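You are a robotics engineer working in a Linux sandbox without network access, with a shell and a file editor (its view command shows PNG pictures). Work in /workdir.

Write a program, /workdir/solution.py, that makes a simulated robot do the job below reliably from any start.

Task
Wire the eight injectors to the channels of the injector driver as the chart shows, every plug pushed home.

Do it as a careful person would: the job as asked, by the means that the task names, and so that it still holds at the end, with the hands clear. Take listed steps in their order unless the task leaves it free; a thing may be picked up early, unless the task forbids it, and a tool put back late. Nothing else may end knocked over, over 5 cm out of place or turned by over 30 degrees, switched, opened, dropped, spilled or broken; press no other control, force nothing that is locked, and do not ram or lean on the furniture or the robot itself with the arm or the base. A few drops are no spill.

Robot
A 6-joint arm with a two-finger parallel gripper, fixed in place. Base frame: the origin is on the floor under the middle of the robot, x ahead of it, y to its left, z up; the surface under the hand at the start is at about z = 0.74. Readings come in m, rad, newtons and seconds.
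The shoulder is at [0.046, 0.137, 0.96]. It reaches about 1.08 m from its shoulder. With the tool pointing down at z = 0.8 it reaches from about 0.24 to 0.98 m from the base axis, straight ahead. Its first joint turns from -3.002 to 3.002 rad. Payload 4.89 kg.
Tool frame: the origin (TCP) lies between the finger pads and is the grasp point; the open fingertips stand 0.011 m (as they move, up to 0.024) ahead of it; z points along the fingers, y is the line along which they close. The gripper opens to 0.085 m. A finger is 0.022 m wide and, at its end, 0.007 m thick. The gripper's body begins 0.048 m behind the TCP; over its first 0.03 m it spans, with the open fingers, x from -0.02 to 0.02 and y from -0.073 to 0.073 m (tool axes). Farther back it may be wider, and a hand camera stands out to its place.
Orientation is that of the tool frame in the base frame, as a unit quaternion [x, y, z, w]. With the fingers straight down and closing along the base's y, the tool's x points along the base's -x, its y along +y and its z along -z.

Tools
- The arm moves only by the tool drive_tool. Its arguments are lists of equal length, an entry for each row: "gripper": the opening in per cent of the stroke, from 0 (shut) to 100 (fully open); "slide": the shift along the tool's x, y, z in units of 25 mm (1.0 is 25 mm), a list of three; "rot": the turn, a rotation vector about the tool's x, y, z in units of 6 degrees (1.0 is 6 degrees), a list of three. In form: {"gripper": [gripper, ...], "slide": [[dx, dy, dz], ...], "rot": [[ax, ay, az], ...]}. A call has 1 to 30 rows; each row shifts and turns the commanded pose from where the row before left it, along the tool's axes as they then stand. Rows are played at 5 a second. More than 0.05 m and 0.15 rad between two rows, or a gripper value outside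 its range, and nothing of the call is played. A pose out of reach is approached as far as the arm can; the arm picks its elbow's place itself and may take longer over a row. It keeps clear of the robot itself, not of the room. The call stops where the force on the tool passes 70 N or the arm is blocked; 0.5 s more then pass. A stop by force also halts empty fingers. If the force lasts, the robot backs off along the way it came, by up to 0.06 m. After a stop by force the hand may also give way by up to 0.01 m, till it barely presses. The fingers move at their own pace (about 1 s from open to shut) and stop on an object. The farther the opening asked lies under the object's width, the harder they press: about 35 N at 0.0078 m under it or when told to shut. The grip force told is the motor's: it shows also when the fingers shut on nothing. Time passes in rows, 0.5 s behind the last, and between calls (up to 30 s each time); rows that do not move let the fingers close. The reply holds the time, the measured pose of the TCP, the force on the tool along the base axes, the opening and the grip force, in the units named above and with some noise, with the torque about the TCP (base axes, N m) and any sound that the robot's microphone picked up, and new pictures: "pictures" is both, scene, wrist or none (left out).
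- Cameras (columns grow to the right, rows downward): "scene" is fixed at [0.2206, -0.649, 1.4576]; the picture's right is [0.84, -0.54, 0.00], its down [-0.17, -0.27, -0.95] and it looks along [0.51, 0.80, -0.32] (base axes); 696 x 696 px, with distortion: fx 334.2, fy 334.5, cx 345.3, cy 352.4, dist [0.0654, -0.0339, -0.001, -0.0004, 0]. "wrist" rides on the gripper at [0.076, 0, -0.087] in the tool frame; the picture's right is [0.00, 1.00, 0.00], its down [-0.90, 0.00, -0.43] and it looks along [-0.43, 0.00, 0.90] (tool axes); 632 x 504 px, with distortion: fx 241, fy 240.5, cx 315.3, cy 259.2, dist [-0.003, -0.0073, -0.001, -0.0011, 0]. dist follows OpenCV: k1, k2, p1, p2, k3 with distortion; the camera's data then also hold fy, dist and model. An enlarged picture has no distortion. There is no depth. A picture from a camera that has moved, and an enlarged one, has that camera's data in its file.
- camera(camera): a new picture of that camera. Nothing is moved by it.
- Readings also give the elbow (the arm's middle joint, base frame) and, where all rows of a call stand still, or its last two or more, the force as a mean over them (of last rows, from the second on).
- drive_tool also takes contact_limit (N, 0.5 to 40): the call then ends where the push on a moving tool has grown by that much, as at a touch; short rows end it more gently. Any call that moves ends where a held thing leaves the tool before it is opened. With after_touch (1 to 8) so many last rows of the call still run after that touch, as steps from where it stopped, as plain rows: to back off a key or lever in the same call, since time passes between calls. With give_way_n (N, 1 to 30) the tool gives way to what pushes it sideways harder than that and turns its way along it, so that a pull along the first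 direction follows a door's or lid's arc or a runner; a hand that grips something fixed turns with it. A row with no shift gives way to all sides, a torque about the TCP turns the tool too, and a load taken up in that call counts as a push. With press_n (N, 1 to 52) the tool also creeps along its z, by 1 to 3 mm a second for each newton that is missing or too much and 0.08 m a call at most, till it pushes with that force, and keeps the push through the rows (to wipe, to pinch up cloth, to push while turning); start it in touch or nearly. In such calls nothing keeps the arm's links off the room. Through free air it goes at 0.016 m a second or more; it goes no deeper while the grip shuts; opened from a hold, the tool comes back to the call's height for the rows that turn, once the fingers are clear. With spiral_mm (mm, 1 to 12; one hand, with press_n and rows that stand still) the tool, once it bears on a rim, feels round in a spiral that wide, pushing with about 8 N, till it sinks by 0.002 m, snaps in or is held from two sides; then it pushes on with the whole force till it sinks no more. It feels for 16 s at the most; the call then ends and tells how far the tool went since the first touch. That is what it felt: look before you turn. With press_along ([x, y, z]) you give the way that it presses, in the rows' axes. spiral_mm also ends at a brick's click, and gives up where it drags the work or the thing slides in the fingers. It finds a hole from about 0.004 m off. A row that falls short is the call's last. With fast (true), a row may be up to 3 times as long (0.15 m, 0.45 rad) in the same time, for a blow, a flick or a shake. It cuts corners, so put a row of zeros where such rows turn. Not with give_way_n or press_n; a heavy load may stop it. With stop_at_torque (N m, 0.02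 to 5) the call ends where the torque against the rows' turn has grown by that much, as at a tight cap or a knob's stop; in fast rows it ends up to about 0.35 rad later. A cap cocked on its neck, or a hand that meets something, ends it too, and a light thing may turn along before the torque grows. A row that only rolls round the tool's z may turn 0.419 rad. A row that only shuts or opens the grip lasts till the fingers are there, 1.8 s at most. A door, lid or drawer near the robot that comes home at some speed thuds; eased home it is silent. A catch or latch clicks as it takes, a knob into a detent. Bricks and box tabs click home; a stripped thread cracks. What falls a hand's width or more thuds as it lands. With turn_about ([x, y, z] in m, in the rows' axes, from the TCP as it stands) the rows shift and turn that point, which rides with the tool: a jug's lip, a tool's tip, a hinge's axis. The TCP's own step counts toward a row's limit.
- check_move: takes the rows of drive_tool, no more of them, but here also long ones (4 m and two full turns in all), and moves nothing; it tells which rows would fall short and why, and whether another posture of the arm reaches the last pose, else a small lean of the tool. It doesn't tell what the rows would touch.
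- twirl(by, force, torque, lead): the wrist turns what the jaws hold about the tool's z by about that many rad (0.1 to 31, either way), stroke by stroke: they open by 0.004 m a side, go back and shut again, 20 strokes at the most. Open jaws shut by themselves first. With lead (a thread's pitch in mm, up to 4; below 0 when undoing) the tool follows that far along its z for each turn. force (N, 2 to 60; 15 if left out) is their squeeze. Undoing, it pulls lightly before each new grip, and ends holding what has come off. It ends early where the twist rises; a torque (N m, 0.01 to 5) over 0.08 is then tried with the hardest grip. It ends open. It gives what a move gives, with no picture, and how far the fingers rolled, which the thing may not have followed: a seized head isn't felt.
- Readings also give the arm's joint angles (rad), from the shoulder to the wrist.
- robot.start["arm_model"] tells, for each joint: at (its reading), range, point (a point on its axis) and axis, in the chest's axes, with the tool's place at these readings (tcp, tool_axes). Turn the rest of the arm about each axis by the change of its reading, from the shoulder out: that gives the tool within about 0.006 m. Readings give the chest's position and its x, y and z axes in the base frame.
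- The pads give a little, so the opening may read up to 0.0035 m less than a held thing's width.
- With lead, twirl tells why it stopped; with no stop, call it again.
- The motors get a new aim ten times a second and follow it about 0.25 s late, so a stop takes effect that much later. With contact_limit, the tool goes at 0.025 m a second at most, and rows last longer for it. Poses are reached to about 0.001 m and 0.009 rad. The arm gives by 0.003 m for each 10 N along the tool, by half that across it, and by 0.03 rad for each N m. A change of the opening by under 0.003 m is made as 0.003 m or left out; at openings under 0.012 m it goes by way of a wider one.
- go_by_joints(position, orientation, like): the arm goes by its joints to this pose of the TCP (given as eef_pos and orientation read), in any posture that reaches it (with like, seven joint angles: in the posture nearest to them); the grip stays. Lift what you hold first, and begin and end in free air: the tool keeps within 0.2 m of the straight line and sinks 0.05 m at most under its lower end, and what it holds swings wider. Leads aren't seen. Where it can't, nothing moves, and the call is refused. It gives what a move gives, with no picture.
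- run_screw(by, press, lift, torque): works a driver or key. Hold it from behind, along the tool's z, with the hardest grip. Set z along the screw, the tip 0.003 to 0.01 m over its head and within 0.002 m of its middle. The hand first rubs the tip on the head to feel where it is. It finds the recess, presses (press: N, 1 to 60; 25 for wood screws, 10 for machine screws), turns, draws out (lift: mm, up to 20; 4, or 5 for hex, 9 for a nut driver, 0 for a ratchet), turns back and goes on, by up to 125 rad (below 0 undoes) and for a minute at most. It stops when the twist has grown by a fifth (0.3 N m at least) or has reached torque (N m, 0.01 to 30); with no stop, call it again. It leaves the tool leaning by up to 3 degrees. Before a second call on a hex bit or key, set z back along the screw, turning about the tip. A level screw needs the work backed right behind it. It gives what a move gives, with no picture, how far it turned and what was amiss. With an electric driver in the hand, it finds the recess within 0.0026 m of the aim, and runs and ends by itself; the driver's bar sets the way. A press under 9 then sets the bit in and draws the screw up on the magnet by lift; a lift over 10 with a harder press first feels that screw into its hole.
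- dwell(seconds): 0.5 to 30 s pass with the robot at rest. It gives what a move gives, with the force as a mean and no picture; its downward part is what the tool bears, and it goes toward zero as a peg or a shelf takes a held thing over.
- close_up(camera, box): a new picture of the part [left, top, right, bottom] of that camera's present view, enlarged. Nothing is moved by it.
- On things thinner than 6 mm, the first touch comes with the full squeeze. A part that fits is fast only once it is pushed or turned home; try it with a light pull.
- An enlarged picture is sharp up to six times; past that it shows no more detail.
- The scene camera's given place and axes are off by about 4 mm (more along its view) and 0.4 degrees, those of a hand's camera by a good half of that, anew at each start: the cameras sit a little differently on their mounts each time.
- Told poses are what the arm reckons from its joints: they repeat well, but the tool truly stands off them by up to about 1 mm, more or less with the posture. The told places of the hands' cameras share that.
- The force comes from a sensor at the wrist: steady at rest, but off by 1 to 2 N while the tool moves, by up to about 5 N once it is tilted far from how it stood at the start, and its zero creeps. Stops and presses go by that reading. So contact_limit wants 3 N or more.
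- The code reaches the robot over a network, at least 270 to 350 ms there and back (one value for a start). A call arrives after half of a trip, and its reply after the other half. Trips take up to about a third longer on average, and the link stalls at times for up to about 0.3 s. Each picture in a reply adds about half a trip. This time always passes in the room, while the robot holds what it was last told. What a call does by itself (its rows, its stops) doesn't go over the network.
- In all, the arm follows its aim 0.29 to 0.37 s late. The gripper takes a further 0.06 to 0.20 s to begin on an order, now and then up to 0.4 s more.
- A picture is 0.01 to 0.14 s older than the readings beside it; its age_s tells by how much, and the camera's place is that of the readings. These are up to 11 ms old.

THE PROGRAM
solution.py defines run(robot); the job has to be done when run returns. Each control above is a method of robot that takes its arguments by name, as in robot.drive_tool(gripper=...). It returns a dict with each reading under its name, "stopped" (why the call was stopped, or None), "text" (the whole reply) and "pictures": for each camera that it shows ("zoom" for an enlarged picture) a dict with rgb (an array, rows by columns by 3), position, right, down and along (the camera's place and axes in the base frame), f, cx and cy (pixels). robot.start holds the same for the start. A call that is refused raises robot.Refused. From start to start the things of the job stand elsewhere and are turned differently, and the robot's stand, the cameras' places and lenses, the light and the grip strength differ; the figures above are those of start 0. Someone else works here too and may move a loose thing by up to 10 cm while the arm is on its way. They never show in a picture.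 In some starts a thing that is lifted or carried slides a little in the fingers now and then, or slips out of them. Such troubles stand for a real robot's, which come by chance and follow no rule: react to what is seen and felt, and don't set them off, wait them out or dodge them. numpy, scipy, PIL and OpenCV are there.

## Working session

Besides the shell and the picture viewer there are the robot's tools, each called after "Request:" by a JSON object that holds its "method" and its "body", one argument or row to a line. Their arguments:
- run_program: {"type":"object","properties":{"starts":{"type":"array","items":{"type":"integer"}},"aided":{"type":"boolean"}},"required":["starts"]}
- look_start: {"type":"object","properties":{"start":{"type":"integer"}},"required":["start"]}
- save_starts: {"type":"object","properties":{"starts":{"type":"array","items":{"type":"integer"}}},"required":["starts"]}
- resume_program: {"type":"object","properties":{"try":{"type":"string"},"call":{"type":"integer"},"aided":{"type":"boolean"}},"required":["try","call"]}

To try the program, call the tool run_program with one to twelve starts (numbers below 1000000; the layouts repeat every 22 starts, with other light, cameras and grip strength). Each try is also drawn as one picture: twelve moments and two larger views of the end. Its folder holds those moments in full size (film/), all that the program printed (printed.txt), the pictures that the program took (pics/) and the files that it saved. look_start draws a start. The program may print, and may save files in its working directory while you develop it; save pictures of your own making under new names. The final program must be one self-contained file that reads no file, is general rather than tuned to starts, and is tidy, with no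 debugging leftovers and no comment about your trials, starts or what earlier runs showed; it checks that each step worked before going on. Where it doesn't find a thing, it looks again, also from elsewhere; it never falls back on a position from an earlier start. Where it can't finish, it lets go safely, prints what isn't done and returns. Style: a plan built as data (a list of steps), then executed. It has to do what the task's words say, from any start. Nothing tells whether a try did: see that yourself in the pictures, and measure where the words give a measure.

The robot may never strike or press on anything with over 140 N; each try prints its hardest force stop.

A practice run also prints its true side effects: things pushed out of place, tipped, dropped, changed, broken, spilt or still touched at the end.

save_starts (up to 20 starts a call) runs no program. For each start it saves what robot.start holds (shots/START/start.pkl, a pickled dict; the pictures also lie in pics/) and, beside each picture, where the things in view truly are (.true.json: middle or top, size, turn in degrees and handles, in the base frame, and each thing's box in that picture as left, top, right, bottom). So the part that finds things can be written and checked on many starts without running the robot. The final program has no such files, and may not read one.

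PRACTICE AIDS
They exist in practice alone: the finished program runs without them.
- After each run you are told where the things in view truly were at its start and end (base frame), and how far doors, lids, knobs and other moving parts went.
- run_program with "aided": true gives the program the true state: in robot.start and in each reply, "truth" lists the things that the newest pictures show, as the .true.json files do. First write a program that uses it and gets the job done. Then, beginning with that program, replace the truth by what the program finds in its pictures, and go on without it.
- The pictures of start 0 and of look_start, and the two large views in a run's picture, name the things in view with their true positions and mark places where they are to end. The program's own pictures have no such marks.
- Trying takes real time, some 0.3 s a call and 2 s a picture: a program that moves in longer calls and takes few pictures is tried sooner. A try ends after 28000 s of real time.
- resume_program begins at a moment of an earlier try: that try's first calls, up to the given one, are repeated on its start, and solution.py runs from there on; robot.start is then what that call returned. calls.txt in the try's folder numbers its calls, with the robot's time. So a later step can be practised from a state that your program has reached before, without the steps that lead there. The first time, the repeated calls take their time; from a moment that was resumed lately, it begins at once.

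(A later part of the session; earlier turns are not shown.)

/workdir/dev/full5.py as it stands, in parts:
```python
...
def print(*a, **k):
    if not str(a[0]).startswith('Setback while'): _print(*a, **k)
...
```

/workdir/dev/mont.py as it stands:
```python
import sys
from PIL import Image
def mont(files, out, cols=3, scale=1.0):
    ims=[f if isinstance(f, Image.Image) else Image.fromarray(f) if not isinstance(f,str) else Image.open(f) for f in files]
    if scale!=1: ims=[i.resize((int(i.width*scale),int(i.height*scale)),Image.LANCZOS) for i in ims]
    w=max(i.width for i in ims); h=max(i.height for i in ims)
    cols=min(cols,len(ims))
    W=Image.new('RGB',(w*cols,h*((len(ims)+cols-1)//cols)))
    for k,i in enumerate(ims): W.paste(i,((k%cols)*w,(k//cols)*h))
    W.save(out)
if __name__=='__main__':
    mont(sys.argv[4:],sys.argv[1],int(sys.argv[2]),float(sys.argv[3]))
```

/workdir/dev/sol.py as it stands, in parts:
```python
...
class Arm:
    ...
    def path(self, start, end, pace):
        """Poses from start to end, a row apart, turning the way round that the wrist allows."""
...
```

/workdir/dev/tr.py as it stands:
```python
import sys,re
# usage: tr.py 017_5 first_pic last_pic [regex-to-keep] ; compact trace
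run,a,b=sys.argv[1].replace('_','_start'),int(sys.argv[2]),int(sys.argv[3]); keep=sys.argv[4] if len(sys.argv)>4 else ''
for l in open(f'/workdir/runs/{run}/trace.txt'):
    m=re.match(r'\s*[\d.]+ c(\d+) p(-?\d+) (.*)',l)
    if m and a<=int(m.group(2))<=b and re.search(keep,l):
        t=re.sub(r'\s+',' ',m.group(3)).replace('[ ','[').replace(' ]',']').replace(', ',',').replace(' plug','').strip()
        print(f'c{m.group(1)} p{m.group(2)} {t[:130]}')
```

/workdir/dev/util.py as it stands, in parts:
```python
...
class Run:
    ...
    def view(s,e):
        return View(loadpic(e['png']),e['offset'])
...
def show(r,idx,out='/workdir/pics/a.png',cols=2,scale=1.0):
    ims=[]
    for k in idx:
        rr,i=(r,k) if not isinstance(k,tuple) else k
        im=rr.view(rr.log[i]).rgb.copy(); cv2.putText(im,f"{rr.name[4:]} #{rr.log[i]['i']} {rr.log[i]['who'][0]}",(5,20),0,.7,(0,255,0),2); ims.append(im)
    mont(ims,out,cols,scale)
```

Request:
{"method": "run_program", "body": {
  "starts": [11,12,14,15,16,17,18,19,20,21]
}}

```text
start 11: the program ran to its end; ended at 888 s after 452 calls; force stops 0; side effects: none; picture: runs/019_start11/film.png
truly, at the start (base frame, m): red injector lead middle [0.149, 0.479, 0.743]; red pin plug middle [0.234, 0.404, 0.746], turned -121.0 degrees; red flat plug middle [0.253, 0.441, 0.747], turned -120.0 degrees; blue injector lead middle [0.248, 0.458, 0.743]; blue pin plug middle [0.306, 0.361, 0.746], turned -139.0 degrees; blue flat plug middle [0.336, 0.391, 0.746], turned -139.0 degrees; yellow injector lead middle [0.272, 0.605, 0.743]; yellow pin plug middle [0.35, 0.522, 0.746], turned -126.0 degrees; yellow flat plug middle [0.372, 0.558, 0.746], turned -126.0 degrees; green injector lead middle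 [0.323, 0.676, 0.743]; green pin plug middle [0.426, 0.628, 0.746], turned -105.0 degrees; green flat plug middle [0.434, 0.669, 0.746], turned -105.0 degrees; white injector lead middle [0.663, 0.021, 0.743]; white pin plug middle [0.551, 0.045, 0.746], turned 68.0 degrees; white flat plug middle [0.57, 0.082, 0.746], turned 68.0 degrees; orange injector lead middle [0.758, 0.045, 0.743]
truly, at the end (base frame, m): red injector lead middle [0.428, 0.32, 0.814]; red pin plug middle [0.474, 0.308, 0.77], turned -45.0 degrees; red flat plug middle [0.503, 0.402, 0.886], turned -45.0 degrees; blue injector lead middle [0.481, 0.246, 0.842]; blue pin plug middle [0.441, 0.341, 0.77], turned -45.0 degrees; blue flat plug middle [0.633, 0.272, 0.886], turned -45.0 degrees; yellow injector lead middle [0.356, 0.357, 0.842]; yellow pin plug middle [0.409, 0.373, 0.77], turned -45.0 degrees; yellow flat plug middle [0.47, 0.435, 0.886], turned -45.0 degrees; green injector lead middle [0.324, 0.391, 0.842]; green pin plug middle [0.376, 0.406, 0.77], turned -45.0 degrees; green flat plug middle [0.438, 0.468, 0.886], turned -45.0 degrees; white injector lead middle [0.465, 0.248, 0.843]; white pin plug middle [0.506, 0.276, 0.77], turned -45.0 degrees; white flat plug middle [0.535, 0.37, 0.886], turned -44.0 degrees; orange injector lead middle [0.488, 0.225, 0.847]
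All eight injectors are wired as the chart shows.
snaps; 16; pops; 0; thuds; 0; chan F p41: forced

start 12: the program ran to its end; ended at 929 s after 464 calls; force stops 0; side effects: none; picture: runs/019_start12/film.png
truly, at the start (base frame, m): red injector lead middle [0.384, 0.373, 0.745]; red pin plug middle [0.404, 0.263, 0.746], turned -159.0 degrees; red flat plug middle [0.442, 0.28, 0.746], turned -159.0 degrees; blue injector lead middle [0.307, 0.468, 0.743]; blue pin plug middle [0.362, 0.369, 0.746], turned -141.0 degrees; blue flat plug middle [0.393, 0.398, 0.746], turned -141.0 degrees; yellow injector lead middle [0.369, 0.622, 0.743]; yellow pin plug middle [0.421, 0.521, 0.746], turned -142.0 degrees; yellow flat plug middle [0.453, 0.549, 0.746], turned -142.0 degrees; green injector lead middle [0.544, 0.711, 0.743]; green pin plug middle [0.555, 0.598, 0.746], turned -164.0 degrees; green flat plug middle [0.594, 0.613, 0.746], turned -164.0 degrees; white injector lead middle [0.69, -0.11, 0.743]; white pin plug middle [0.638, -0.008, 0.746], turned 17.0 degrees; white flat plug middle [0.68, 0.001, 0.746], turned 17.0 degrees; orange injector lead middle [0.79, 0.075, 0.743]
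truly, at the end (base frame, m): red injector lead middle [0.535, 0.261, 0.813]; red pin plug middle [0.58, 0.273, 0.77], turned -45.0 degrees; red flat plug middle [0.609, 0.367, 0.885], turned -45.0 degrees; blue injector lead middle [0.581, 0.214, 0.845]; blue pin plug middle [0.547, 0.305, 0.77], turned -45.0 degrees; blue flat plug middle [0.739, 0.237, 0.887], turned -45.0 degrees; yellow injector lead middle [0.483, 0.325, 0.845]; yellow pin plug middle [0.515, 0.338, 0.77], turned -45.0 degrees; yellow flat plug middle [0.576, 0.399, 0.886], turned -45.0 degrees; green injector lead middle [0.427, 0.362, 0.829]; green pin plug middle [0.482, 0.37, 0.77], turned -45.0 degrees; green flat plug middle [0.544, 0.432, 0.886], turned -45.0 degrees; white injector lead middle [0.57, 0.215, 0.847]; white pin plug middle [0.612, 0.24, 0.77], turned -45.0 degrees; white flat plug middle [0.641, 0.334, 0.886], turned -45.0 degrees; orange injector lead middle [0.593, 0.187, 0.843]
All eight injectors are wired as the chart shows.
snaps; 16; pops; 0; thuds; 0; chan F p50: forced

start 14: the program ran to its end; ended at 851 s after 464 calls; force stops 0; side effects: none; picture: runs/019_start14/film.png
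truly, at the start (base frame, m): red injector lead middle [0.225, 0.474, 0.743]; red pin plug middle [0.33, 0.431, 0.746], turned -101.0 degrees; red flat plug middle [0.335, 0.473, 0.746], turned -101.0 degrees; blue injector lead middle [0.309, 0.583, 0.743]; blue pin plug middle [0.386, 0.5, 0.746], turned -127.0 degrees; blue flat plug middle [0.409, 0.535, 0.746], turned -127.0 degrees; yellow injector lead middle [0.366, 0.645, 0.743]; yellow pin plug middle [0.442, 0.561, 0.746], turned -127.0 degrees; yellow flat plug middle [0.465, 0.596, 0.746], turned -127.0 degrees; green injector lead middle [0.445, 0.721, 0.743]; green pin plug middle [0.523, 0.638, 0.746], turned -126.0 degrees; green flat plug middle [0.546, 0.674, 0.746], turned -126.0 degrees; white injector lead middle [0.69, 0.076, 0.746]; white pin plug middle [0.624, 0.168, 0.746], turned 20.0 degrees; white flat plug middle [0.665, 0.18, 0.746], turned 20.0 degrees; orange injector lead middle [0.802, 0.043, 0.743]
truly, at the end (base frame, m): red injector lead middle [0.526, 0.327, 0.849]; red pin plug middle [0.58, 0.344, 0.77], turned -45.0 degrees; red flat plug middle [0.609, 0.438, 0.886], turned -45.0 degrees; blue injector lead middle [0.587, 0.278, 0.839]; blue pin plug middle [0.547, 0.376, 0.77], turned -45.0 degrees; blue flat plug middle [0.739, 0.307, 0.886], turned -45.0 degrees; yellow injector lead middle [0.464, 0.388, 0.844]; yellow pin plug middle [0.515, 0.409, 0.77], turned -45.0 degrees; yellow flat plug middle [0.576, 0.47, 0.886], turned -45.0 degrees; green injector lead middle [0.432, 0.422, 0.844]; green pin plug middle [0.482, 0.441, 0.77], turned -45.0 degrees; green flat plug middle [0.544, 0.503, 0.886], turned -45.0 degrees; white injector lead middle [0.591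, 0.281, 0.841]; white pin plug middle [0.612, 0.311, 0.77], turned -45.0 degrees; white flat plug middle [0.641, 0.405, 0.886], turned -44.0 degrees; orange injector lead middle [0.599, 0.257, 0.847]
All eight injectors are wired as the chart shows.
snaps; 16; pops; 0; thuds; 0; inje F p59: forced

start 15: the program ran to its end; ended at 1044 s after 583 calls; force stops 0; side effects: none; picture: runs/019_start15/film.png
truly, at the start (base frame, m): red injector lead middle [0.107, 0.617, 0.743]; red pin plug middle [0.103, 0.504, 0.746], turned -170.0 degrees; red flat plug middle [0.144, 0.513, 0.746], turned -172.0 degrees; blue injector lead middle [0.071, 0.631, 0.745]; blue pin plug middle [0.169, 0.575, 0.747], turned -109.0 degrees; blue flat plug middle [0.181, 0.614, 0.747], turned -110.0 degrees; yellow injector lead middle [0.123, 0.752, 0.743]; yellow pin plug middle [0.196, 0.665, 0.746], turned -129.0 degrees; yellow flat plug middle [0.22, 0.7, 0.746], turned -129.0 degrees; green injector lead middle [0.198, 0.821, 0.743]; green pin plug middle [0.273, 0.735, 0.746], turned -128.0 degrees; green flat plug middle [0.297, 0.77, 0.746], turned -128.0 degrees; white injector lead middle [0.549, 0.129, 0.745]; white pin plug middle [0.434, 0.124, 0.747], turned 86.0 degrees; white flat plug middle [0.445, 0.164, 0.747], turned 80.0 degrees; orange injector lead middle [0.531, 0.14, 0.744]
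truly, at the end (base frame, m): red injector lead middle [0.333, 0.393, 0.836]; red pin plug middle [0.3, 0.482, 0.77], turned -45.0 degrees; red flat plug middle [0.492, 0.414, 0.886], turned -45.0 degrees; blue injector lead middle [0.284, 0.441, 0.807]; blue pin plug middle [0.332, 0.45, 0.77], turned -45.0 degrees; blue flat plug middle [0.361, 0.544, 0.886], turned -45.0 degrees; yellow injector lead middle [0.216, 0.497, 0.843]; yellow pin plug middle [0.267, 0.515, 0.77], turned -45.0 degrees; yellow flat plug middle [0.329, 0.576, 0.886], turned -45.0 degrees; green injector lead middle [0.184, 0.529, 0.843]; green pin plug middle [0.235, 0.547, 0.77], turned -45.0 degrees; green flat plug middle [0.296, 0.609, 0.886], turned -45.0 degrees; white injector lead middle [0.358, 0.355, 0.839]; white pin plug middle [0.397, 0.385, 0.77], turned -45.0 degrees; white flat plug middle [0.426, 0.479, 0.886], turned -45.0 degrees; orange injector lead middle [0.432, 0.367, 0.82]
All eight injectors are wired as the chart shows.
snaps; 16; pops; 0; thuds; 0; chan G p92: the fingers do not get at the orange pin plug; chan G p112: the fingers do not get at the orange pin plug

start 16: the program ran to its end; ended at 861 s after 441 calls; force stops 0; side effects: none; picture: runs/019_start16/film.png
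truly, at the start (base frame, m): red injector lead middle [0.365, 0.341, 0.743]; red pin plug middle [0.398, 0.232, 0.746], turned -153.0 degrees; red flat plug middle [0.434, 0.254, 0.746], turned -153.0 degrees; blue injector lead middle [0.307, 0.387, 0.744]; blue pin plug middle [0.385, 0.306, 0.747], turned -124.0 degrees; blue flat plug middle [0.407, 0.339, 0.747], turned -128.0 degrees; yellow injector lead middle [0.384, 0.491, 0.743]; yellow pin plug middle [0.452, 0.399, 0.746], turned -133.0 degrees; yellow flat plug middle [0.478, 0.432, 0.746], turned -133.0 degrees; green injector lead middle [0.585, 0.616, 0.743]; green pin plug middle [0.6, 0.503, 0.746], turned -162.0 degrees; green flat plug middle [0.639, 0.519, 0.746], turned -162.0 degrees; white injector lead middle [0.812, -0.157, 0.744]; white pin plug middle [0.723, -0.083, 0.746], turned 43.0 degrees; white flat plug middle [0.751, -0.069, 0.747], turned 46.0 degrees; orange injector lead middle [0.817, -0.088, 0.743]
truly, at the end (base frame, m): red injector lead middle [0.582, 0.142, 0.84]; red pin plug middle [0.547, 0.235, 0.77], turned -45.0 degrees; red flat plug middle [0.739, 0.166, 0.886], turned -45.0 degrees; blue injector lead middle [0.538, 0.189, 0.809]; blue pin plug middle [0.58, 0.202, 0.77], turned -45.0 degrees; blue flat plug middle [0.609, 0.296, 0.886], turned -45.0 degrees; yellow injector lead middle [0.483, 0.252, 0.83]; yellow pin plug middle [0.515, 0.267, 0.77], turned -45.0 degrees; yellow flat plug middle [0.576, 0.329, 0.886], turned -45.0 degrees; green injector lead middle [0.428, 0.289, 0.83]; green pin plug middle [0.482, 0.3, 0.77], turned -45.0 degrees; green flat plug middle [0.544, 0.361, 0.886], turned -45.0 degrees; white injector lead middle [0.574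, 0.14, 0.841]; white pin plug middle [0.612, 0.17, 0.77], turned -45.0 degrees; white flat plug middle [0.641, 0.264, 0.886], turned -45.0 degrees; orange injector lead middle [0.597, 0.116, 0.847]
All eight injectors are wired as the chart shows.
snaps; 16; pops; 0; thuds; 0

start 17: the program ran to its end; ended at 845 s after 430 calls; force stops 0; side effects: none; picture: runs/019_start17/film.png
truly, at the start (base frame, m): red injector lead middle [0.2, 0.499, 0.743]; red pin plug middle [0.261, 0.404, 0.746], turned -137.0 degrees; red flat plug middle [0.29, 0.435, 0.746], turned -137.0 degrees; blue injector lead middle [0.315, 0.457, 0.743]; blue pin plug middle [0.365, 0.356, 0.746], turned -143.0 degrees; blue flat plug middle [0.397, 0.383, 0.746], turned -143.0 degrees; yellow injector lead middle [0.331, 0.628, 0.743]; yellow pin plug middle [0.404, 0.541, 0.746], turned -130.0 degrees; yellow flat plug middle [0.428, 0.575, 0.746], turned -130.0 degrees; green injector lead middle [0.416, 0.67, 0.743]; green pin plug middle [0.477, 0.574, 0.746], turned -137.0 degrees; green flat plug middle [0.506, 0.605, 0.746], turned -137.0 degrees; white injector lead middle [0.679, -0.035, 0.743]; white pin plug middle [0.621, 0.063, 0.746], turned 20.0 degrees; white flat plug middle [0.661, 0.074, 0.746], turned 20.0 degrees; orange injector lead middle [0.729, 0.114, 0.743]
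truly, at the end (base frame, m): red injector lead middle [0.514, 0.313, 0.835]; red pin plug middle [0.544, 0.308, 0.77], turned -45.0 degrees; red flat plug middle [0.573, 0.402, 0.886], turned -45.0 degrees; blue injector lead middle [0.554, 0.244, 0.84]; blue pin plug middle [0.512, 0.341, 0.77], turned -45.0 degrees; blue flat plug middle [0.704, 0.272, 0.886], turned -45.0 degrees; yellow injector lead middle [0.455, 0.356, 0.841]; yellow pin plug middle [0.479, 0.373, 0.77], turned -45.0 degrees; yellow flat plug middle [0.541, 0.435, 0.886], turned -45.0 degrees; green injector lead middle [0.392, 0.397, 0.83]; green pin plug middle [0.447, 0.406, 0.77], turned -45.0 degrees; green flat plug middle [0.508, 0.468, 0.886], turned -45.0 degrees; white injector lead middle [0.54, 0.245, 0.841]; white pin plug middle [0.577, 0.276, 0.77], turned -45.0 degrees; white flat plug middle [0.606, 0.37, 0.886], turned -45.0 degrees; orange injector lead middle [0.562, 0.222, 0.846]
All eight injectors are wired as the chart shows.
snaps; 16; pops; 0; thuds; 0

start 18: the program ran to its end; ended at 916 s after 472 calls; force stops 0; side effects: none; picture: runs/019_start18/film.png
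truly, at the start (base frame, m): red injector lead middle [0.325, 0.379, 0.743]; red pin plug middle [0.384, 0.285, 0.746], turned -141.0 degrees; red flat plug middle [0.415, 0.314, 0.746], turned -141.0 degrees; blue injector lead middle [0.252, 0.495, 0.743]; blue pin plug middle [0.341, 0.423, 0.746], turned -118.0 degrees; blue flat plug middle [0.358, 0.462, 0.746], turned -118.0 degrees; yellow injector lead middle [0.348, 0.544, 0.743]; yellow pin plug middle [0.427, 0.463, 0.746], turned -125.0 degrees; yellow flat plug middle [0.449, 0.499, 0.746], turned -125.0 degrees; green injector lead middle [0.411, 0.605, 0.743]; green pin plug middle [0.486, 0.519, 0.746], turned -128.0 degrees; green flat plug middle [0.509, 0.554, 0.746], turned -128.0 degrees; white injector lead middle [0.7, -0.105, 0.743]; white pin plug middle [0.645, -0.005, 0.746], turned 18.0 degrees; white flat plug middle [0.686, 0.005, 0.746], turned 18.0 degrees; orange injector lead middle [0.838, -0.018, 0.743]
truly, at the end (base frame, m): red injector lead middle [0.503, 0.224, 0.81]; red pin plug middle [0.545, 0.237, 0.77], turned -45.0 degrees; red flat plug middle [0.574, 0.331, 0.886], turned -45.0 degrees; blue injector lead middle [0.546, 0.177, 0.842]; blue pin plug middle [0.512, 0.27, 0.77], turned -45.0 degrees; blue flat plug middle [0.704, 0.201, 0.886], turned -45.0 degrees; yellow injector lead middle [0.426, 0.288, 0.839]; yellow pin plug middle [0.479, 0.303, 0.77], turned -45.0 degrees; yellow flat plug middle [0.541, 0.364, 0.886], turned -45.0 degrees; green injector lead middle [0.397, 0.315, 0.845]; green pin plug middle [0.447, 0.335, 0.77], turned -45.0 degrees; green flat plug middle [0.508, 0.397, 0.887], turned -45.0 degrees; white injector lead middle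 [0.533, 0.179, 0.843]; white pin plug middle [0.577, 0.205, 0.77], turned -45.0 degrees; white flat plug middle [0.606, 0.299, 0.886], turned -45.0 degrees; orange injector lead middle [0.557, 0.155, 0.846]
All eight injectors are wired as the chart shows.
snaps; 16; pops; 0; thuds; 0; chan B p106: the yellow pin plug has dropped from its socket

start 19: the program ran to its end; ended at 1029 s after 507 calls; force stops 0; side effects: none; picture: runs/019_start19/film.png
truly, at the start (base frame, m): red injector lead middle [0.345, 0.596, 0.743]; red pin plug middle [0.368, 0.483, 0.746], turned -160.0 degrees; red flat plug middle [0.404, 0.506, 0.746], turned -155.0 degrees; blue injector lead middle [0.447, 0.524, 0.743]; blue pin plug middle [0.457, 0.418, 0.746], turned -161.0 degrees; blue flat plug middle [0.496, 0.434, 0.746], turned -161.0 degrees; yellow injector lead middle [0.38, 0.695, 0.743]; yellow pin plug middle [0.438, 0.596, 0.746], turned -142.0 degrees; yellow flat plug middle [0.459, 0.621, 0.746], turned -139.0 degrees; green injector lead middle [0.453, 0.788, 0.743]; green pin plug middle [0.513, 0.691, 0.746], turned -138.0 degrees; green flat plug middle [0.542, 0.722, 0.746], turned -138.0 degrees; white injector lead middle [0.727, 0.014, 0.743]; white pin plug middle [0.643, 0.089, 0.746], turned 37.0 degrees; white flat plug middle [0.678, 0.113, 0.746], turned 37.0 degrees; orange injector lead middle [0.811, 0.085, 0.743]
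truly, at the end (base frame, m): red injector lead middle [0.566, 0.412, 0.815]; red pin plug middle [0.615, 0.379, 0.77], turned -45.0 degrees; red flat plug middle [0.644, 0.473, 0.886], turned -45.0 degrees; blue injector lead middle [0.626, 0.315, 0.833]; blue pin plug middle [0.583, 0.411, 0.77], turned -45.0 degrees; blue flat plug middle [0.774, 0.343, 0.886], turned -45.0 degrees; yellow injector lead middle [0.5, 0.423, 0.843]; yellow pin plug middle [0.55, 0.444, 0.77], turned -45.0 degrees; yellow flat plug middle [0.612, 0.505, 0.886], turned -45.0 degrees; green injector lead middle [0.464, 0.462, 0.832]; green pin plug middle [0.518, 0.477, 0.77], turned -45.0 degrees; green flat plug middle [0.579, 0.538, 0.886], turned -45.0 degrees; white injector lead middle [0.717, 0.202, 0.84]; white pin plug middle [0.745, 0.249, 0.77], turned -45.0 degrees; white flat plug middle [0.807, 0.31, 0.886], turned -45.0 degrees; orange injector lead middle [0.625, 0.314, 0.844]
All eight injectors are wired as the chart shows.
snaps; 16; pops; 0; thuds; 0; inje F p57: forced

start 20: the program ran to its end; ended at 966 s after 474 calls; force stops 0; side effects: none; picture: runs/019_start20/film.png
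truly, at the start (base frame, m): red injector lead middle [0.318, 0.557, 0.744]; red pin plug middle [0.322, 0.444, 0.746], turned -167.0 degrees; red flat plug middle [0.363, 0.455, 0.746], turned -167.0 degrees; blue injector lead middle [0.285, 0.594, 0.744]; blue pin plug middle [0.385, 0.524, 0.747], turned -118.0 degrees; blue flat plug middle [0.385, 0.572, 0.747], turned -121.0 degrees; yellow injector lead middle [0.377, 0.668, 0.743]; yellow pin plug middle [0.447, 0.578, 0.746], turned -132.0 degrees; yellow flat plug middle [0.472, 0.612, 0.746], turned -132.0 degrees; green injector lead middle [0.509, 0.77, 0.743]; green pin plug middle [0.543, 0.661, 0.746], turned -152.0 degrees; green flat plug middle [0.578, 0.684, 0.746], turned -152.0 degrees; white injector lead middle [0.759, 0.131, 0.743]; white pin plug middle [0.661, 0.189, 0.746], turned 49.0 degrees; white flat plug middle [0.691, 0.218, 0.746], turned 49.0 degrees; orange injector lead middle [0.854, 0.026, 0.743]
truly, at the end (base frame, m): red injector lead middle [0.432, 0.452, 0.81]; red pin plug middle [0.482, 0.441, 0.77], turned -50.0 degrees; red flat plug middle [0.544, 0.503, 0.886], turned -45.0 degrees; blue injector lead middle [0.484, 0.39, 0.836]; blue pin plug middle [0.515, 0.409, 0.77], turned -45.0 degrees; blue flat plug middle [0.576, 0.47, 0.886], turned -45.0 degrees; yellow injector lead middle [0.516, 0.401, 0.795]; yellow pin plug middle [0.58, 0.344, 0.77], turned -46.0 degrees; yellow flat plug middle [0.608, 0.438, 0.885], turned -48.0 degrees; green injector lead middle [0.593, 0.276, 0.837]; green pin plug middle [0.547, 0.376, 0.77], turned -45.0 degrees; green flat plug middle [0.739, 0.308, 0.886], turned -45.0 degrees; white injector lead middle [0.601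, 0.255, 0.846]; white pin plug middle [0.645, 0.279, 0.77], turned -45.0 degrees; white flat plug middle [0.674, 0.372, 0.887], turned -44.0 degrees; orange injector lead middle [0.581, 0.279, 0.841]
All eight injectors are wired as the chart shows.
snaps; 16; pops; 0; thuds; 0

start 21: the program ran to its end; ended at 831 s after 433 calls; force stops 0; side effects: none; picture: runs/019_start21/film.png
truly, at the start (base frame, m): red injector lead middle [0.33, 0.345, 0.743]; red pin plug middle [0.34, 0.232, 0.746], turned -165.0 degrees; red flat plug middle [0.379, 0.246, 0.746], turned -165.0 degrees; blue injector lead middle [0.379, 0.416, 0.743]; blue pin plug middle [0.432, 0.316, 0.746], turned -142.0 degrees; blue flat plug middle [0.463, 0.344, 0.746], turned -142.0 degrees; yellow injector lead middle [0.421, 0.493, 0.743]; yellow pin plug middle [0.478, 0.395, 0.746], turned -139.0 degrees; yellow flat plug middle [0.508, 0.425, 0.746], turned -139.0 degrees; green injector lead middle [0.457, 0.571, 0.743]; green pin plug middle [0.532, 0.485, 0.746], turned -128.0 degrees; green flat plug middle [0.556, 0.52, 0.746], turned -128.0 degrees; white injector lead middle [0.802, -0.15, 0.743]; white pin plug middle [0.727, -0.065, 0.746], turned 31.0 degrees; white flat plug middle [0.764, -0.046, 0.746], turned 31.0 degrees; orange injector lead middle [0.884, -0.107, 0.743]
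truly, at the end (base frame, m): red injector lead middle [0.582, 0.162, 0.842]; red pin plug middle [0.615, 0.167, 0.77], turned -45.0 degrees; red flat plug middle [0.644, 0.261, 0.886], turned -45.0 degrees; blue injector lead middle [0.625, 0.098, 0.835]; blue pin plug middle [0.583, 0.199, 0.77], turned -45.0 degrees; blue flat plug middle [0.774, 0.131, 0.886], turned -45.0 degrees; yellow injector lead middle [0.498, 0.215, 0.842]; yellow pin plug middle [0.55, 0.232, 0.77], turned -45.0 degrees; yellow flat plug middle [0.612, 0.293, 0.886], turned -45.0 degrees; green injector lead middle [0.468, 0.243, 0.844]; green pin plug middle [0.518, 0.264, 0.77], turned -45.0 degrees; green flat plug middle [0.579, 0.326, 0.886], turned -45.0 degrees; white injector lead middle [0.592, 0.121, 0.847]; white pin plug middle [0.648, 0.134, 0.77], turned -45.0 degrees; white flat plug middle [0.677, 0.228, 0.886], turned -45.0 degrees; orange injector lead middle [0.642, 0.075, 0.846]
All eight injectors are wired as the chart shows.
snaps; 16; pops; 0; thuds; 0; inje F p50: forced
```

```bash
cd /workdir && cat dev/sh.py && python3 - <<'EOF'
import sys; sys.path.insert(0,'dev')
from util import *
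r=Run('019_start20'); n=len(r.log); print(n)
show(r,[n-2,n-1],cols=2)
EOF
ls runs/019_start20 runs/019_start20/film | head -30
```

```text
from util import *
# usage: sh.py cols scale run:idx,idx run:idx ...
idx=[]
for a in sys.argv[3:]:
    n,l=a.split(':'); r=runs(n.replace('_','_start'))[0]; idx+=[(r,int(i)) for i in l.split(',')]
ims=[]
for r,i in idx:
    im=r.view(r.log[i]).rgb.copy()
    if im.shape[:2]!=(504,632): im=np.pad(cv2.resize(im,(504,504),interpolation=cv2.INTER_AREA),((0,0),(0,128),(0,0)))
    cv2.putText(im,f"{r.name[9:]} #{r.log[i]['i']}",(5,24),0,.8,(0,255,0),2); ims.append(im)
mont(ims,'/workdir/pics/a.png',int(sys.argv[1]),float(sys.argv[2]))
161
runs/019_start20:
calls.txt
film
film.png
log.pkl
pics
printed.txt
solution.py
trace.txt

runs/019_start20/film:
00_0s.png
01_37s.png
02_64s.png
03_113s.png
04_146s.png
05_223s.png
06_280s.png
07_411s.png
08_514s.png
09_715s.png
10_840s.png
11_966s.png
```

```bash
cd /workdir && python3 dev/tr.py 019_18 103 112 | head -70
```

```text
c318 p103 trace yellow [inf inf] apart
c318 p103 chose yellow pin draw
c320 p104 lane [[-90.0,195.0],[-100.0,435.0]]
c322 p105 saw yellow pin [64,269,6] -79 0.87
c325 p105 grip yellow pin True [64,274,30] -79 13.1
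c327 p105 mv draw_in [-92,195,60] 0 F [0.9,0.9,0.1] w 13.1
c328 p105 mv bring_to_channel [-48,115,53] 0 F [0.0,0.0,-0.1] w 13.1
c329 p106 socket pin [-0.5 -0.3 -0.9] 0.86
c329 p106 held pin [18.1 -0. -25.3] tip [-1. 0.2 2.5] [-0.2 0.6 1.8] 0.82
c330 p106 adv -19.0 [-18.4 -0.4 0.2] [0.3 0.2 0.4] 13.1
c331 p106 adv -11.0 [-14.3 -0.3 -1.3] [-7.7 -0.1 -1.7] 13.1
c332 p106 adv -8.0 [-13.6 -0.2 -1.1] [-16.2 -0.9 1.7] 13.1
c333 p106 mv enter [-31,122,54] -1 F [-8.1,-1.6,0.8] w 0.0 stopped in row 3: the held thing left the tool; the commanded pose is
c334 p106 adv -11.0 [-14. -0.1 0.1] [0.5 0.3 0.4] 0.0
c335 p106 adv -8.0 [-9.8 -0.3 -0.] [0.4 0.2 0.] 0.0
c336 p106 adv 7.0 [5.5 -0.6 0.1] [0.3 -0. 0.6] 0.0
c337 p106 adv 6.5 [5.6 -0.6 0.2] [0.6 -0. 0.6] 0.0
c338 p106 mv regrip [-15,120,55] 0 F [0.3,0.3,0.5] w 22.1
c339 p106 adv -7.0 [-7.3 0.4 0.5] [1. 0.1 0.4] 22.1
c340 p106 mv regrip [-51,122,52] 0 F [1.2,0.0,0.4] w 0.0
c340 p106 SETBACK the yellow pin has dropped from its socket
c343 p107 STEP_channel B
c344 p107 mv climb [-56,254,210] 0 F [0.6,0.2,0.2] w 22.1
c345 p107 mv draw_out [-60,255,67] 0 F [0.6,0.2,0.6] w 22.1
c348 p107 mv grip [-26,114,50] 0 F [-0.4,-0.3,3.5] w 0.0
c350 p107 grip yellow pin False [-29,115,73] 0 22.1
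c351 p107 mv climb [-40,254,210] 0 F [0.2,0.2,0.0] w 22.1
c354 p109 saw yellow flat [26,277,6] 20 0.92
c355 p110 saw yellow pin [-22,115,6] -12 0.82
c356 p111 trace yellow [inf inf] touches
c356 p111 chose yellow pin hoist
c358 p112 lane [[-80.0,195.0],[-100.0,435.0]]
```

View /workdir/pics/a.png

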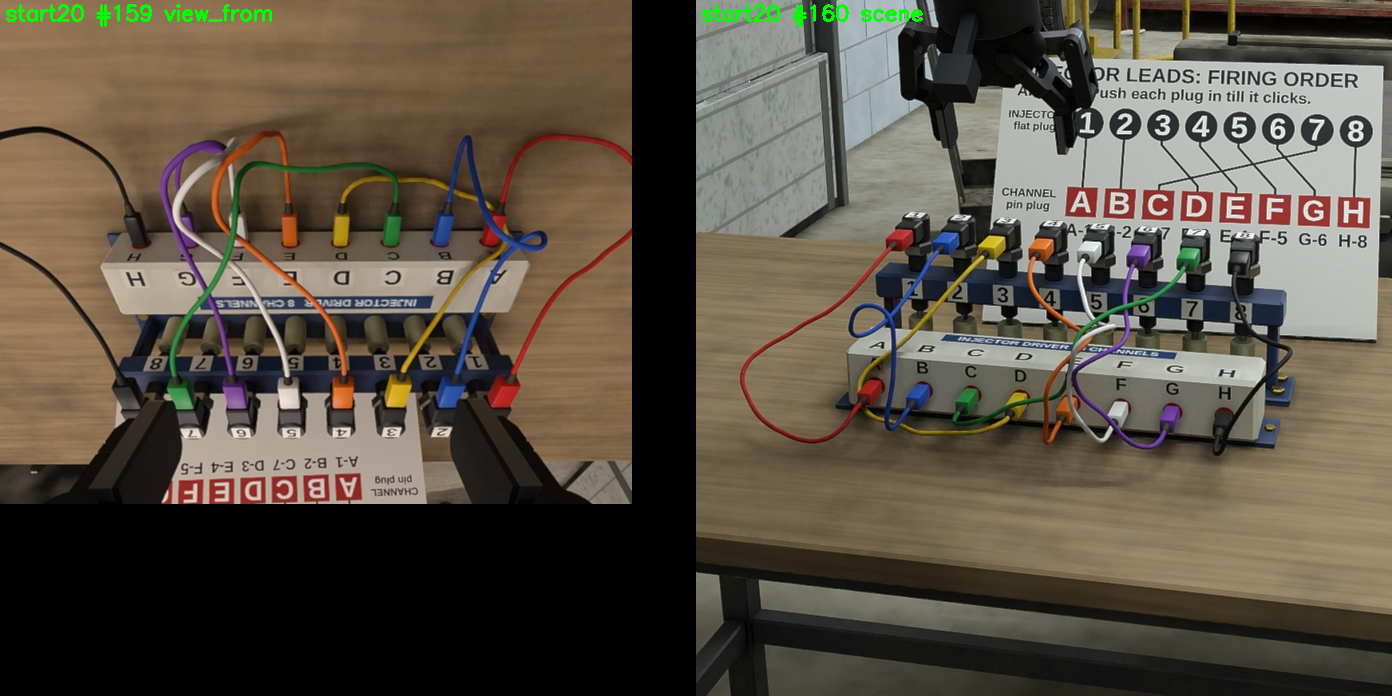

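```bash
cd /workdir && grep -n "STEP" runs/019_start20/trace.txt | cut -c1-60 && python3 dev/tr.py 019_20 128 160 'mv|adv|STEP|held|grip|socket' | head -90
```

```text
1:   0.0 c0 p-1 STEP find_rig
6:  10.1 c7 p2 STEP study_chart
8:  14.0 c10 p4 STEP plug_channel D
40:  74.7 c48 p24 STEP plug_injector D
60: 121.8 c72 p32 STEP plug_channel E
79: 170.7 c97 p39 STEP plug_injector E
98: 228.8 c122 p47 STEP plug_channel F
115: 266.1 c145 p54 STEP plug_injector F
134: 319.7 c170 p62 STEP plug_channel G
155: 371.7 c197 p71 STEP plug_injector G
174: 427.1 c222 p79 STEP plug_channel H
194: 474.0 c251 p90 STEP plug_injector H
214: 539.4 c278 p96 STEP plug_channel C
240: 602.3 c313 p111 STEP plug_injector C
261: 683.8 c340 p117 STEP plug_channel B
291: 774.1 c389 p134 STEP plug_injector B
311: 841.4 c415 p141 STEP plug_channel A
331: 898.7 c441 p148 STEP plug_injector A
350: 956.5 c466 p156 STEP inspect
352: 960.8 c470 p158 STEP withdraw
c359 p128 grip blue flat True [13,326,29] -75 16.8
c361 p128 mv hoist_and_lay [11,331,531] -75 F [-0.9,0.1,-1.2] w 16.8
c362 p128 mv hoist_and_lay [-98,238,440] 70 F [-0.5,-0.1,-0.6] w 17.3
c363 p128 mv hoist_and_lay [-130,443,59] 70 F [-0.1,0.3,0.0] w 17.3
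c364 p128 mv lay_down [-130,442,59] 70 F [-0.1,-0.4,-0.2] w 16.8
c365 p128 mv lay_down [-130,445,35] 70 F [-0.1,-0.3,-0.2] w 16.8
c378 p133 grip blue pin True [-99,209,29] -38 13.1
c380 p133 mv draw_in [-142,195,59] 0 F [-0.1,0.0,-0.7] w 13.1
c381 p133 mv bring_to_channel [-48,114,53] 0 F [-0.4,-0.1,-0.9] w 13.1
c382 p134 socket pin [0.4 -0. -0.3] 0.95
c382 p134 held pin [17.9 -0. -24.7] tip [0.3 -0.3 -0.6] [-0.2 1.4 0.] 0.88
c383 p134 adv -19.0 [-19. 0.1 -0.2] [-1. 0. -0.8] 13.1
c384 p134 adv -11.0 [-12.1 -0.1 -0.2] [-3.4 0.7 -2.3] 12.9
c385 p134 adv -8.0 [-10.4 -0.2 -0.2] [-8. 1.1 0.7] 12.9
c386 p134 adv 7.0 [0.2 -0.2 -1.2] [-21.5 -0.6 2.] 12.9 heard: snap
c387 p134 adv 1.2 [0.1 -0.1 -0.4] [-5. -0.3 -0.4] 12.9
c389 p134 STEP_injector B
c390 p134 mv climb [-30,186,68] 0 F [0.5,-3.2,0.6] w 22.3 stopped in row 2: the force on the tool changed by as much as was aske
c391 p134 mv climb [-23,116,64] 1 F [0.0,0.6,-0.9] w 20.7
c392 p134 mv climb [-61,294,209] 1 F [0.2,-0.5,-0.7] w 20.7
c404 p140 grip blue flat True [-137,356,30] 76 16.8
c405 p140 mv bring_to_injector [-139,352,64] 76 F [0.2,-0.4,-0.9] w 16.8
c406 p140 mv climb [-60,255,210] 0 F [-0.2,-0.8,-1.3] w 17.3
c407 p140 mv bring_to_injector [49,116,169] 0 F [-0.6,0.2,-0.1] w 17.3
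c408 p141 socket flat [0.1 -0.1 -0.1] 0.55
c408 p141 held flat [17.4 -0. -25.1] tip [1.6 -0.2 -2.3] [0.1 5.3 -0.4] 0.87
c409 p141 adv -13.0 [-12.8 0.3 0.3] [-0.6 0.2 -0.2] 16.8
c410 p141 adv -5.0 [-6.4 0.1 -0.8] [-5.6 -1. 0.] 16.8
c411 p141 adv -2.0 [-4.4 -0.6 -0.7] [-8.9 -1. 0.7] 16.8
c412 p141 adv 7.0 [1.4 -0.4 -1.9] [-17.6 -1. -0.2] 16.8 heard: snap
c413 p141 adv 2.4 [1.5 -0.4 -0.9] [-5.5 -0.1 -1.3] 16.8
c415 p141 STEP_channel A
c427 p147 grip red pin True [-98,279,30] -138 12.9
c429 p147 mv climb [-96,300,211] -138 F [0.0,0.7,-1.2] w 12.9
c430 p147 mv hoist_and_lay [-96,299,530] -138 F [-0.3,0.2,-0.8] w 12.9
c431 p147 mv hoist_and_lay [-81,459,441] -70 F [-0.5,0.4,-1.4] w 13.1
c432 p147 mv hoist_and_lay [-91,244,59] -70 F [-0.1,0.4,-0.7] w 12.9
c433 p147 mv bring_to_channel [-49,162,52] 0 F [-0.8,-0.2,-0.6] w 13.1
c434 p148 socket pin [0.5 0.1 -0.3] 0.88
c434 p148 held pin [18.2 -0. -25.3] tip [0.7 0. -1.3] [0.1 3.9 -1.] 0.88
c435 p148 adv -19.0 [-18.9 0.1 -0.2] [-0.5 -0.1 -0.7] 13.1
c436 p148 adv -11.0 [-11.8 -0.1 -0.1] [-2.9 -0.5 -0.1] 13.1
c437 p148 adv -8.0 [-9. -0. -0.3] [-4.8 -1.1 -0.1] 13.1
c438 p148 adv 7.0 [-0.1 -0.1 -1.] [-20.6 -1.2 1.2] 12.9 heard: snap
c439 p148 adv 0.9 [-0.2 -0. -0.2] [-4.4 -1.1 -0.6] 12.9
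c441 p148 STEP_injector A
c442 p148 mv climb [-41,300,210] 0 F [-0.6,0.6,-0.5] w 22.1
c455 p155 grip red flat True [-106,419,29] 69 16.8
c456 p155 mv bring_to_injector [-107,416,64] 69 F [-0.2,-0.1,-0.5] w 16.8
c457 p155 mv climb [-60,300,210] 0 F [-0.2,0.4,-1.2] w 17.3
c458 p155 mv bring_to_injector [47,160,168] 0 F [-0.5,0.2,-0.6] w 17.3
c459 p156 socket flat [0.2 0. -0.3] 0.6
c459 p156 held flat [17.8 0. -24.7] tip [0.9 0.3 -0.6] [0.3 0.3 0.] 0.89
c460 p156 adv -13.0 [-13. -0. 0.2] [-0.4 0.4 -0.8] 17.3
c461 p156 adv -5.0 [-6.3 -0.4 -0.4] [-5.1 -0. -0.4] 16.8
c462 p156 adv -2.0 [-4.4 -0.1 -0.5] [-8.6 0.5 0.1] 16.8
c463 p156 adv 7.0 [0.9 -0. -1.4] [-19.1 1.1 0.] 16.8 heard: snap
c464 p156 adv 1.9 [1. -0. -0.5] [-5. -0.4 -0.8] 16.8
c466 p156 STEP inspect
c470 p158 STEP withdraw
c471 p158 mv withdraw [0,-90,329] 0 F [0.4,0.4,-0.4] w 85.1
```

```bash
cd /workdir && python3 - <<'EOF'
import sys; sys.path.insert(0,'dev')
from util import *
r=Run('019_start20')
print([(e['i'],e['who'][0]) for e in r.log[109:150] if e['who'][0] in('view_from','line_up')])
EOF
python3 dev/tr.py 019_20 110 128 'mv|STEP|grip|chose|lane' | head -40; cd dev && python3 sh.py 3 0.75 019_20:112,116,118,135,139,142
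```

```text
[(109, 'view_from'), (111, 'line_up'), (112, 'view_from'), (115, 'view_from'), (117, 'line_up'), (118, 'view_from'), (125, 'view_from'), (126, 'view_from'), (127, 'view_from'), (129, 'view_from'), (132, 'view_from'), (134, 'line_up'), (135, 'view_from'), (139, 'view_from'), (141, 'line_up'), (142, 'view_from'), (146, 'view_from'), (148, 'line_up'), (149, 'view_from')]
c300 p110 grip green pin True [190,282,29] -106 12.9
c302 p110 mv hoist_and_lay [192,286,530] -106 F [-0.4,-0.2,-1.1] w 12.9
c303 p110 mv hoist_and_lay [-126,386,440] -70 F [-0.3,-0.2,-1.1] w 12.9
c304 p110 mv hoist_and_lay [-90,152,60] -70 F [-0.4,0.8,-0.5] w 12.9
c305 p110 mv bring_to_channel [-48,69,53] 0 F [-0.6,-0.1,-0.7] w 13.1
c313 p111 STEP_injector C
c314 p111 mv climb [-32,157,68] 0 F [0.1,-2.0,0.4] w 21.6 stopped in row 3: the force on the tool changed by as much as was aske
c315 p111 mv climb [-21,70,65] 1 F [-0.6,0.1,-0.5] w 22.1
c316 p111 mv climb [-44,182,68] 0 F [0.9,-2.9,1.0] w 22.8 stopped in row 3: the force on the tool changed by as much as was aske
c317 p111 mv climb [-21,70,64] 0 F [-0.2,-0.1,-0.4] w 20.7
c318 p111 mv climb [-121,207,209] 1 F [-0.1,0.1,-1.3] w 20.7
c324 p115 lane [[-120.0,159.0],[-140.0,409.0]]
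c329 p116 grip green flat True [-145,321,29] 82 16.8
c330 p116 mv bring_to_injector [-146,318,63] 82 F [-0.4,-0.3,-0.3] w 16.8
c331 p116 mv climb [-60,208,210] 0 F [-0.4,-0.2,-0.8] w 17.3
c332 p116 mv bring_to_injector [49,-115,167] 0 F [-0.4,0.4,-0.2] w 16.8
c340 p117 STEP_channel B
c352 p126 chose blue flat hoist
c354 p127 lane [[-100.0,195.0],[-130.0,445.0]]
c359 p128 grip blue flat True [13,326,29] -75 16.8
c361 p128 mv hoist_and_lay [11,331,531] -75 F [-0.9,0.1,-1.2] w 16.8
c362 p128 mv hoist_and_lay [-98,238,440] 70 F [-0.5,-0.1,-0.6] w 17.3
c363 p128 mv hoist_and_lay [-130,443,59] 70 F [-0.1,0.3,0.0] w 17.3
c364 p128 mv lay_down [-130,442,59] 70 F [-0.1,-0.4,-0.2] w 16.8
c365 p128 mv lay_down [-130,445,35] 70 F [-0.1,-0.3,-0.2] w 16.8
```

View /workdir/pics/a.png

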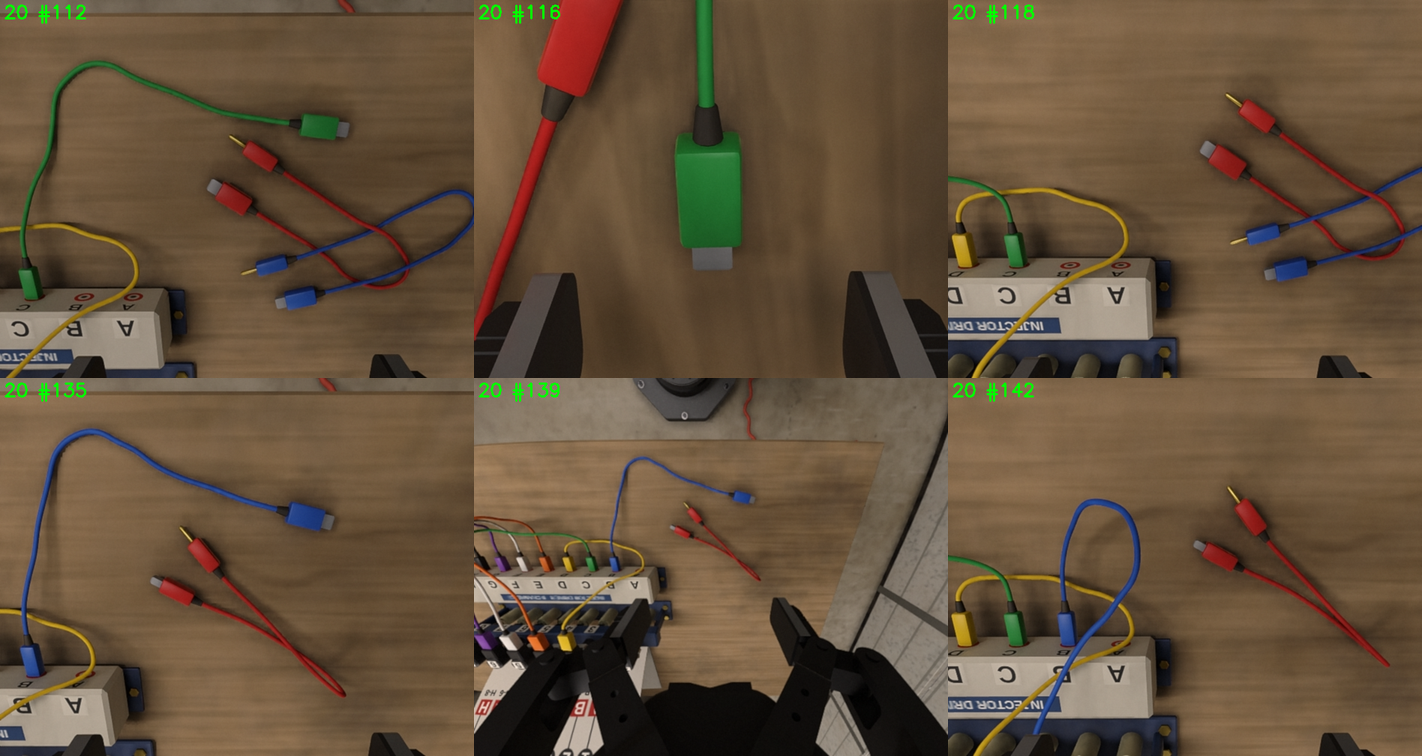

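```bash
cd /workdir && python3 - <<'EOF'
import sys; sys.path.insert(0,'dev')
from util import *
r=Run('019_start20')
a=r.view(r.log[159]).rgb[150:310,420:620]; b=r.view(r.log[160]).rgb[320:480,110:310]; c=r.view(r.log[148]).rgb; d=r.view(r.log[149]).rgb[250:504,0:318]
ims=[cv2.resize(i,(632,504),interpolation=cv2.INTER_CUBIC) for i in (c,d,a,b)]
mont(ims,'/workdir/pics/a.png',2,0.9)
EOF
```

```text
(no output)
```

View /workdir/pics/a.png

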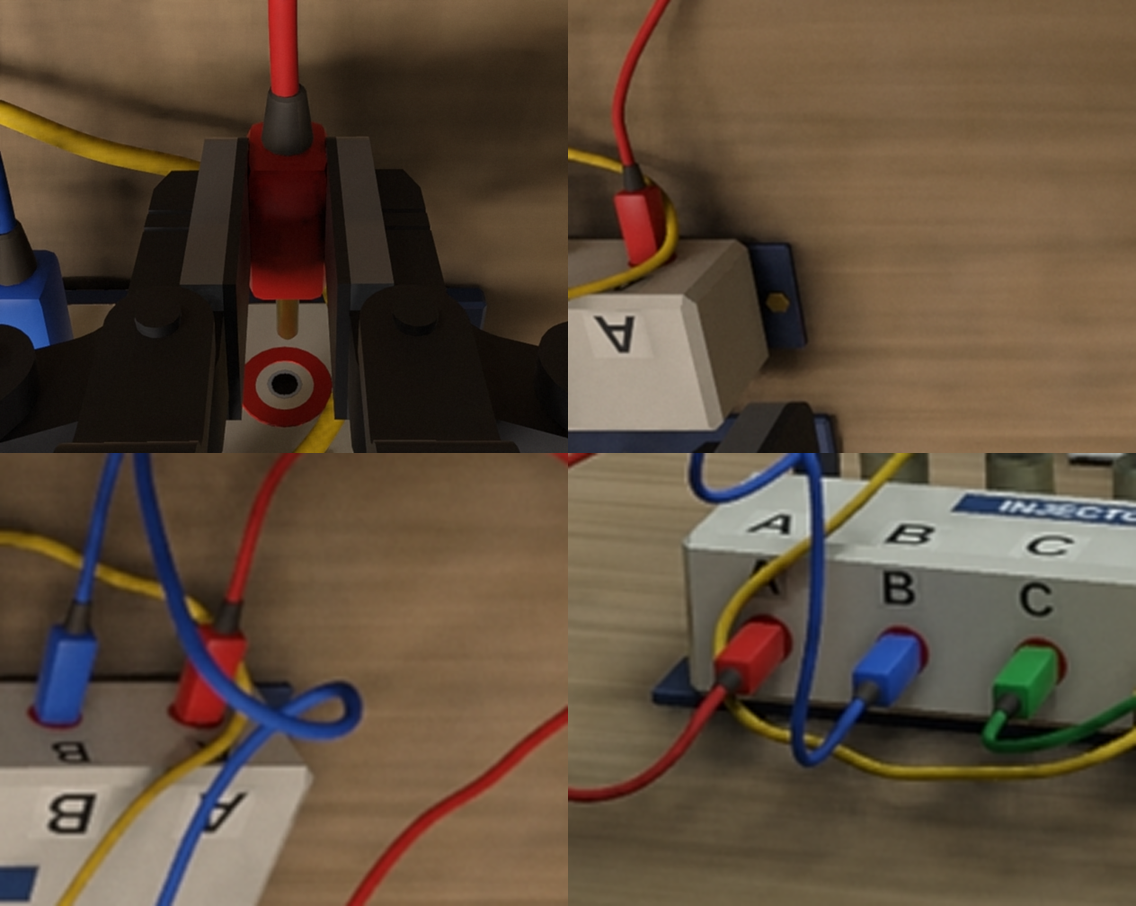

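```bash
cd /workdir && cat dev/t_held2.py; for s in 11 12 14 15 16 17 18 19 20 21; do f=runs/019_start$s/trace.txt; echo "$s: stopped $(grep -c 'stopped in' $f) short $(grep -c 'fell short' $f) gripFalse $(grep -c 'grip .* False' $f) nose/cord $(grep -cE 'grip .* (nose|cord)' $f) enter $(grep -c 'mv enter' $f) regrip $(grep -c 'mv regrip' $f) unplug $(grep -c 'mv unplug' $f) hoists $(( $(grep -c 'mv hoist_and' $f)/3 )) laydown $(( $(grep -c 'mv lay_down' $f)/2 )) left $(grep -c 'left the tool' $f)"; done; grep -h "held " runs/019_*/trace.txt | python3 -c "
import sys,re,numpy as np
R={'pin':[],'flat':[]}
for l in sys.stdin:
    m=re.search(r'held (\w+) \[(.*?)\] tip \[(.*?)\] \[(.*?)\] (.*)',l)
    R[m[1]].append([*map(float,m[3].split()),*map(float,m[4].split()),float(m[5])])
np.set_printoptions(precision=2,suppress=True,linewidth=200)
for k,v in R.items(): print(k,len(v)); print(np.percentile(v,[0,5,25,50,75,95,100],axis=0))
"
```

```text
from util import *
import sol,inspect
src=inspect.getsource(fit_held_plug)
src=src.replace("def fit_held_plug(view, hand, held, shape):","def fh(view, hand, held, shape, pen):").replace("scores - 0.01 *","scores - pen *").replace("frame(values).axes), found","frame(values).axes), found, scores[best]")
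exec(src)
n=0
for r in runs(sys.argv[1]):
    for e in r.log:
        if 'held' not in e: continue
        v=r.view(e); hand=Frame(*e['pose']); held=Frame(*e['held']); sh=SHAPES[e['kind']]; out=[]; n+=1
        for pen in (0.01,0.03,10):
            f,q,sc=fh(v,hand,held,sh,pen); tip=[sh.contact[0],0,0]
            out.append(np.r_[(held.from_base(f.to_base(tip))-tip)*1e3,np.degrees(f.pitch-held.pitch),q,sc])
        if max(np.abs(o[:3]).max() for o in out)>2.5 or min(o[4] for o in out)<0.6:
            print(r.name[:3],r.name[9:],e['i'],e['kind'],round(e['width']*1e3,1),*[f"| {o[0]:.1f} {o[2]:.1f} p{o[3]:.0f} q{o[4]:.2f} s{o[5]:.2f}" for o in out])
print(n)
11: stopped 0 short 0 gripFalse 0 nose/cord 0 enter 0 regrip 0 unplug 0 hoists 4 laydown 0 left 0
12: stopped 2 short 0 gripFalse 2 nose/cord 2 enter 0 regrip 0 unplug 0 hoists 4 laydown 1 left 0
14: stopped 0 short 0 gripFalse 1 nose/cord 1 enter 0 regrip 0 unplug 0 hoists 2 laydown 1 left 0
15: stopped 8 short 0 gripFalse 9 nose/cord 7 enter 0 regrip 0 unplug 0 hoists 5 laydown 2 left 0
16: stopped 0 short 0 gripFalse 0 nose/cord 0 enter 0 regrip 0 unplug 0 hoists 6 laydown 0 left 0
17: stopped 0 short 0 gripFalse 0 nose/cord 0 enter 0 regrip 0 unplug 0 hoists 3 laydown 0 left 0
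18: stopped 2 short 0 gripFalse 1 nose/cord 0 enter 2 regrip 4 unplug 0 hoists 4 laydown 0 left 1
19: stopped 1 short 0 gripFalse 0 nose/cord 0 enter 1 regrip 0 unplug 0 hoists 6 laydown 2 left 0
20: stopped 4 short 0 gripFalse 0 nose/cord 0 enter 1 regrip 0 unplug 0 hoists 6 laydown 1 left 0
21: stopped 0 short 0 gripFalse 0 nose/cord 0 enter 0 regrip 0 unplug 0 hoists 3 laydown 0 left 0Traceback (most recent call last):
  File "<string>", line 6, in <module>
    R[m[1]].append([*map(float,m[3].split()),*map(float,m[4].split()),float(m[5])])
      ~^^^
TypeError: 'NoneType' object is not subscriptable
```

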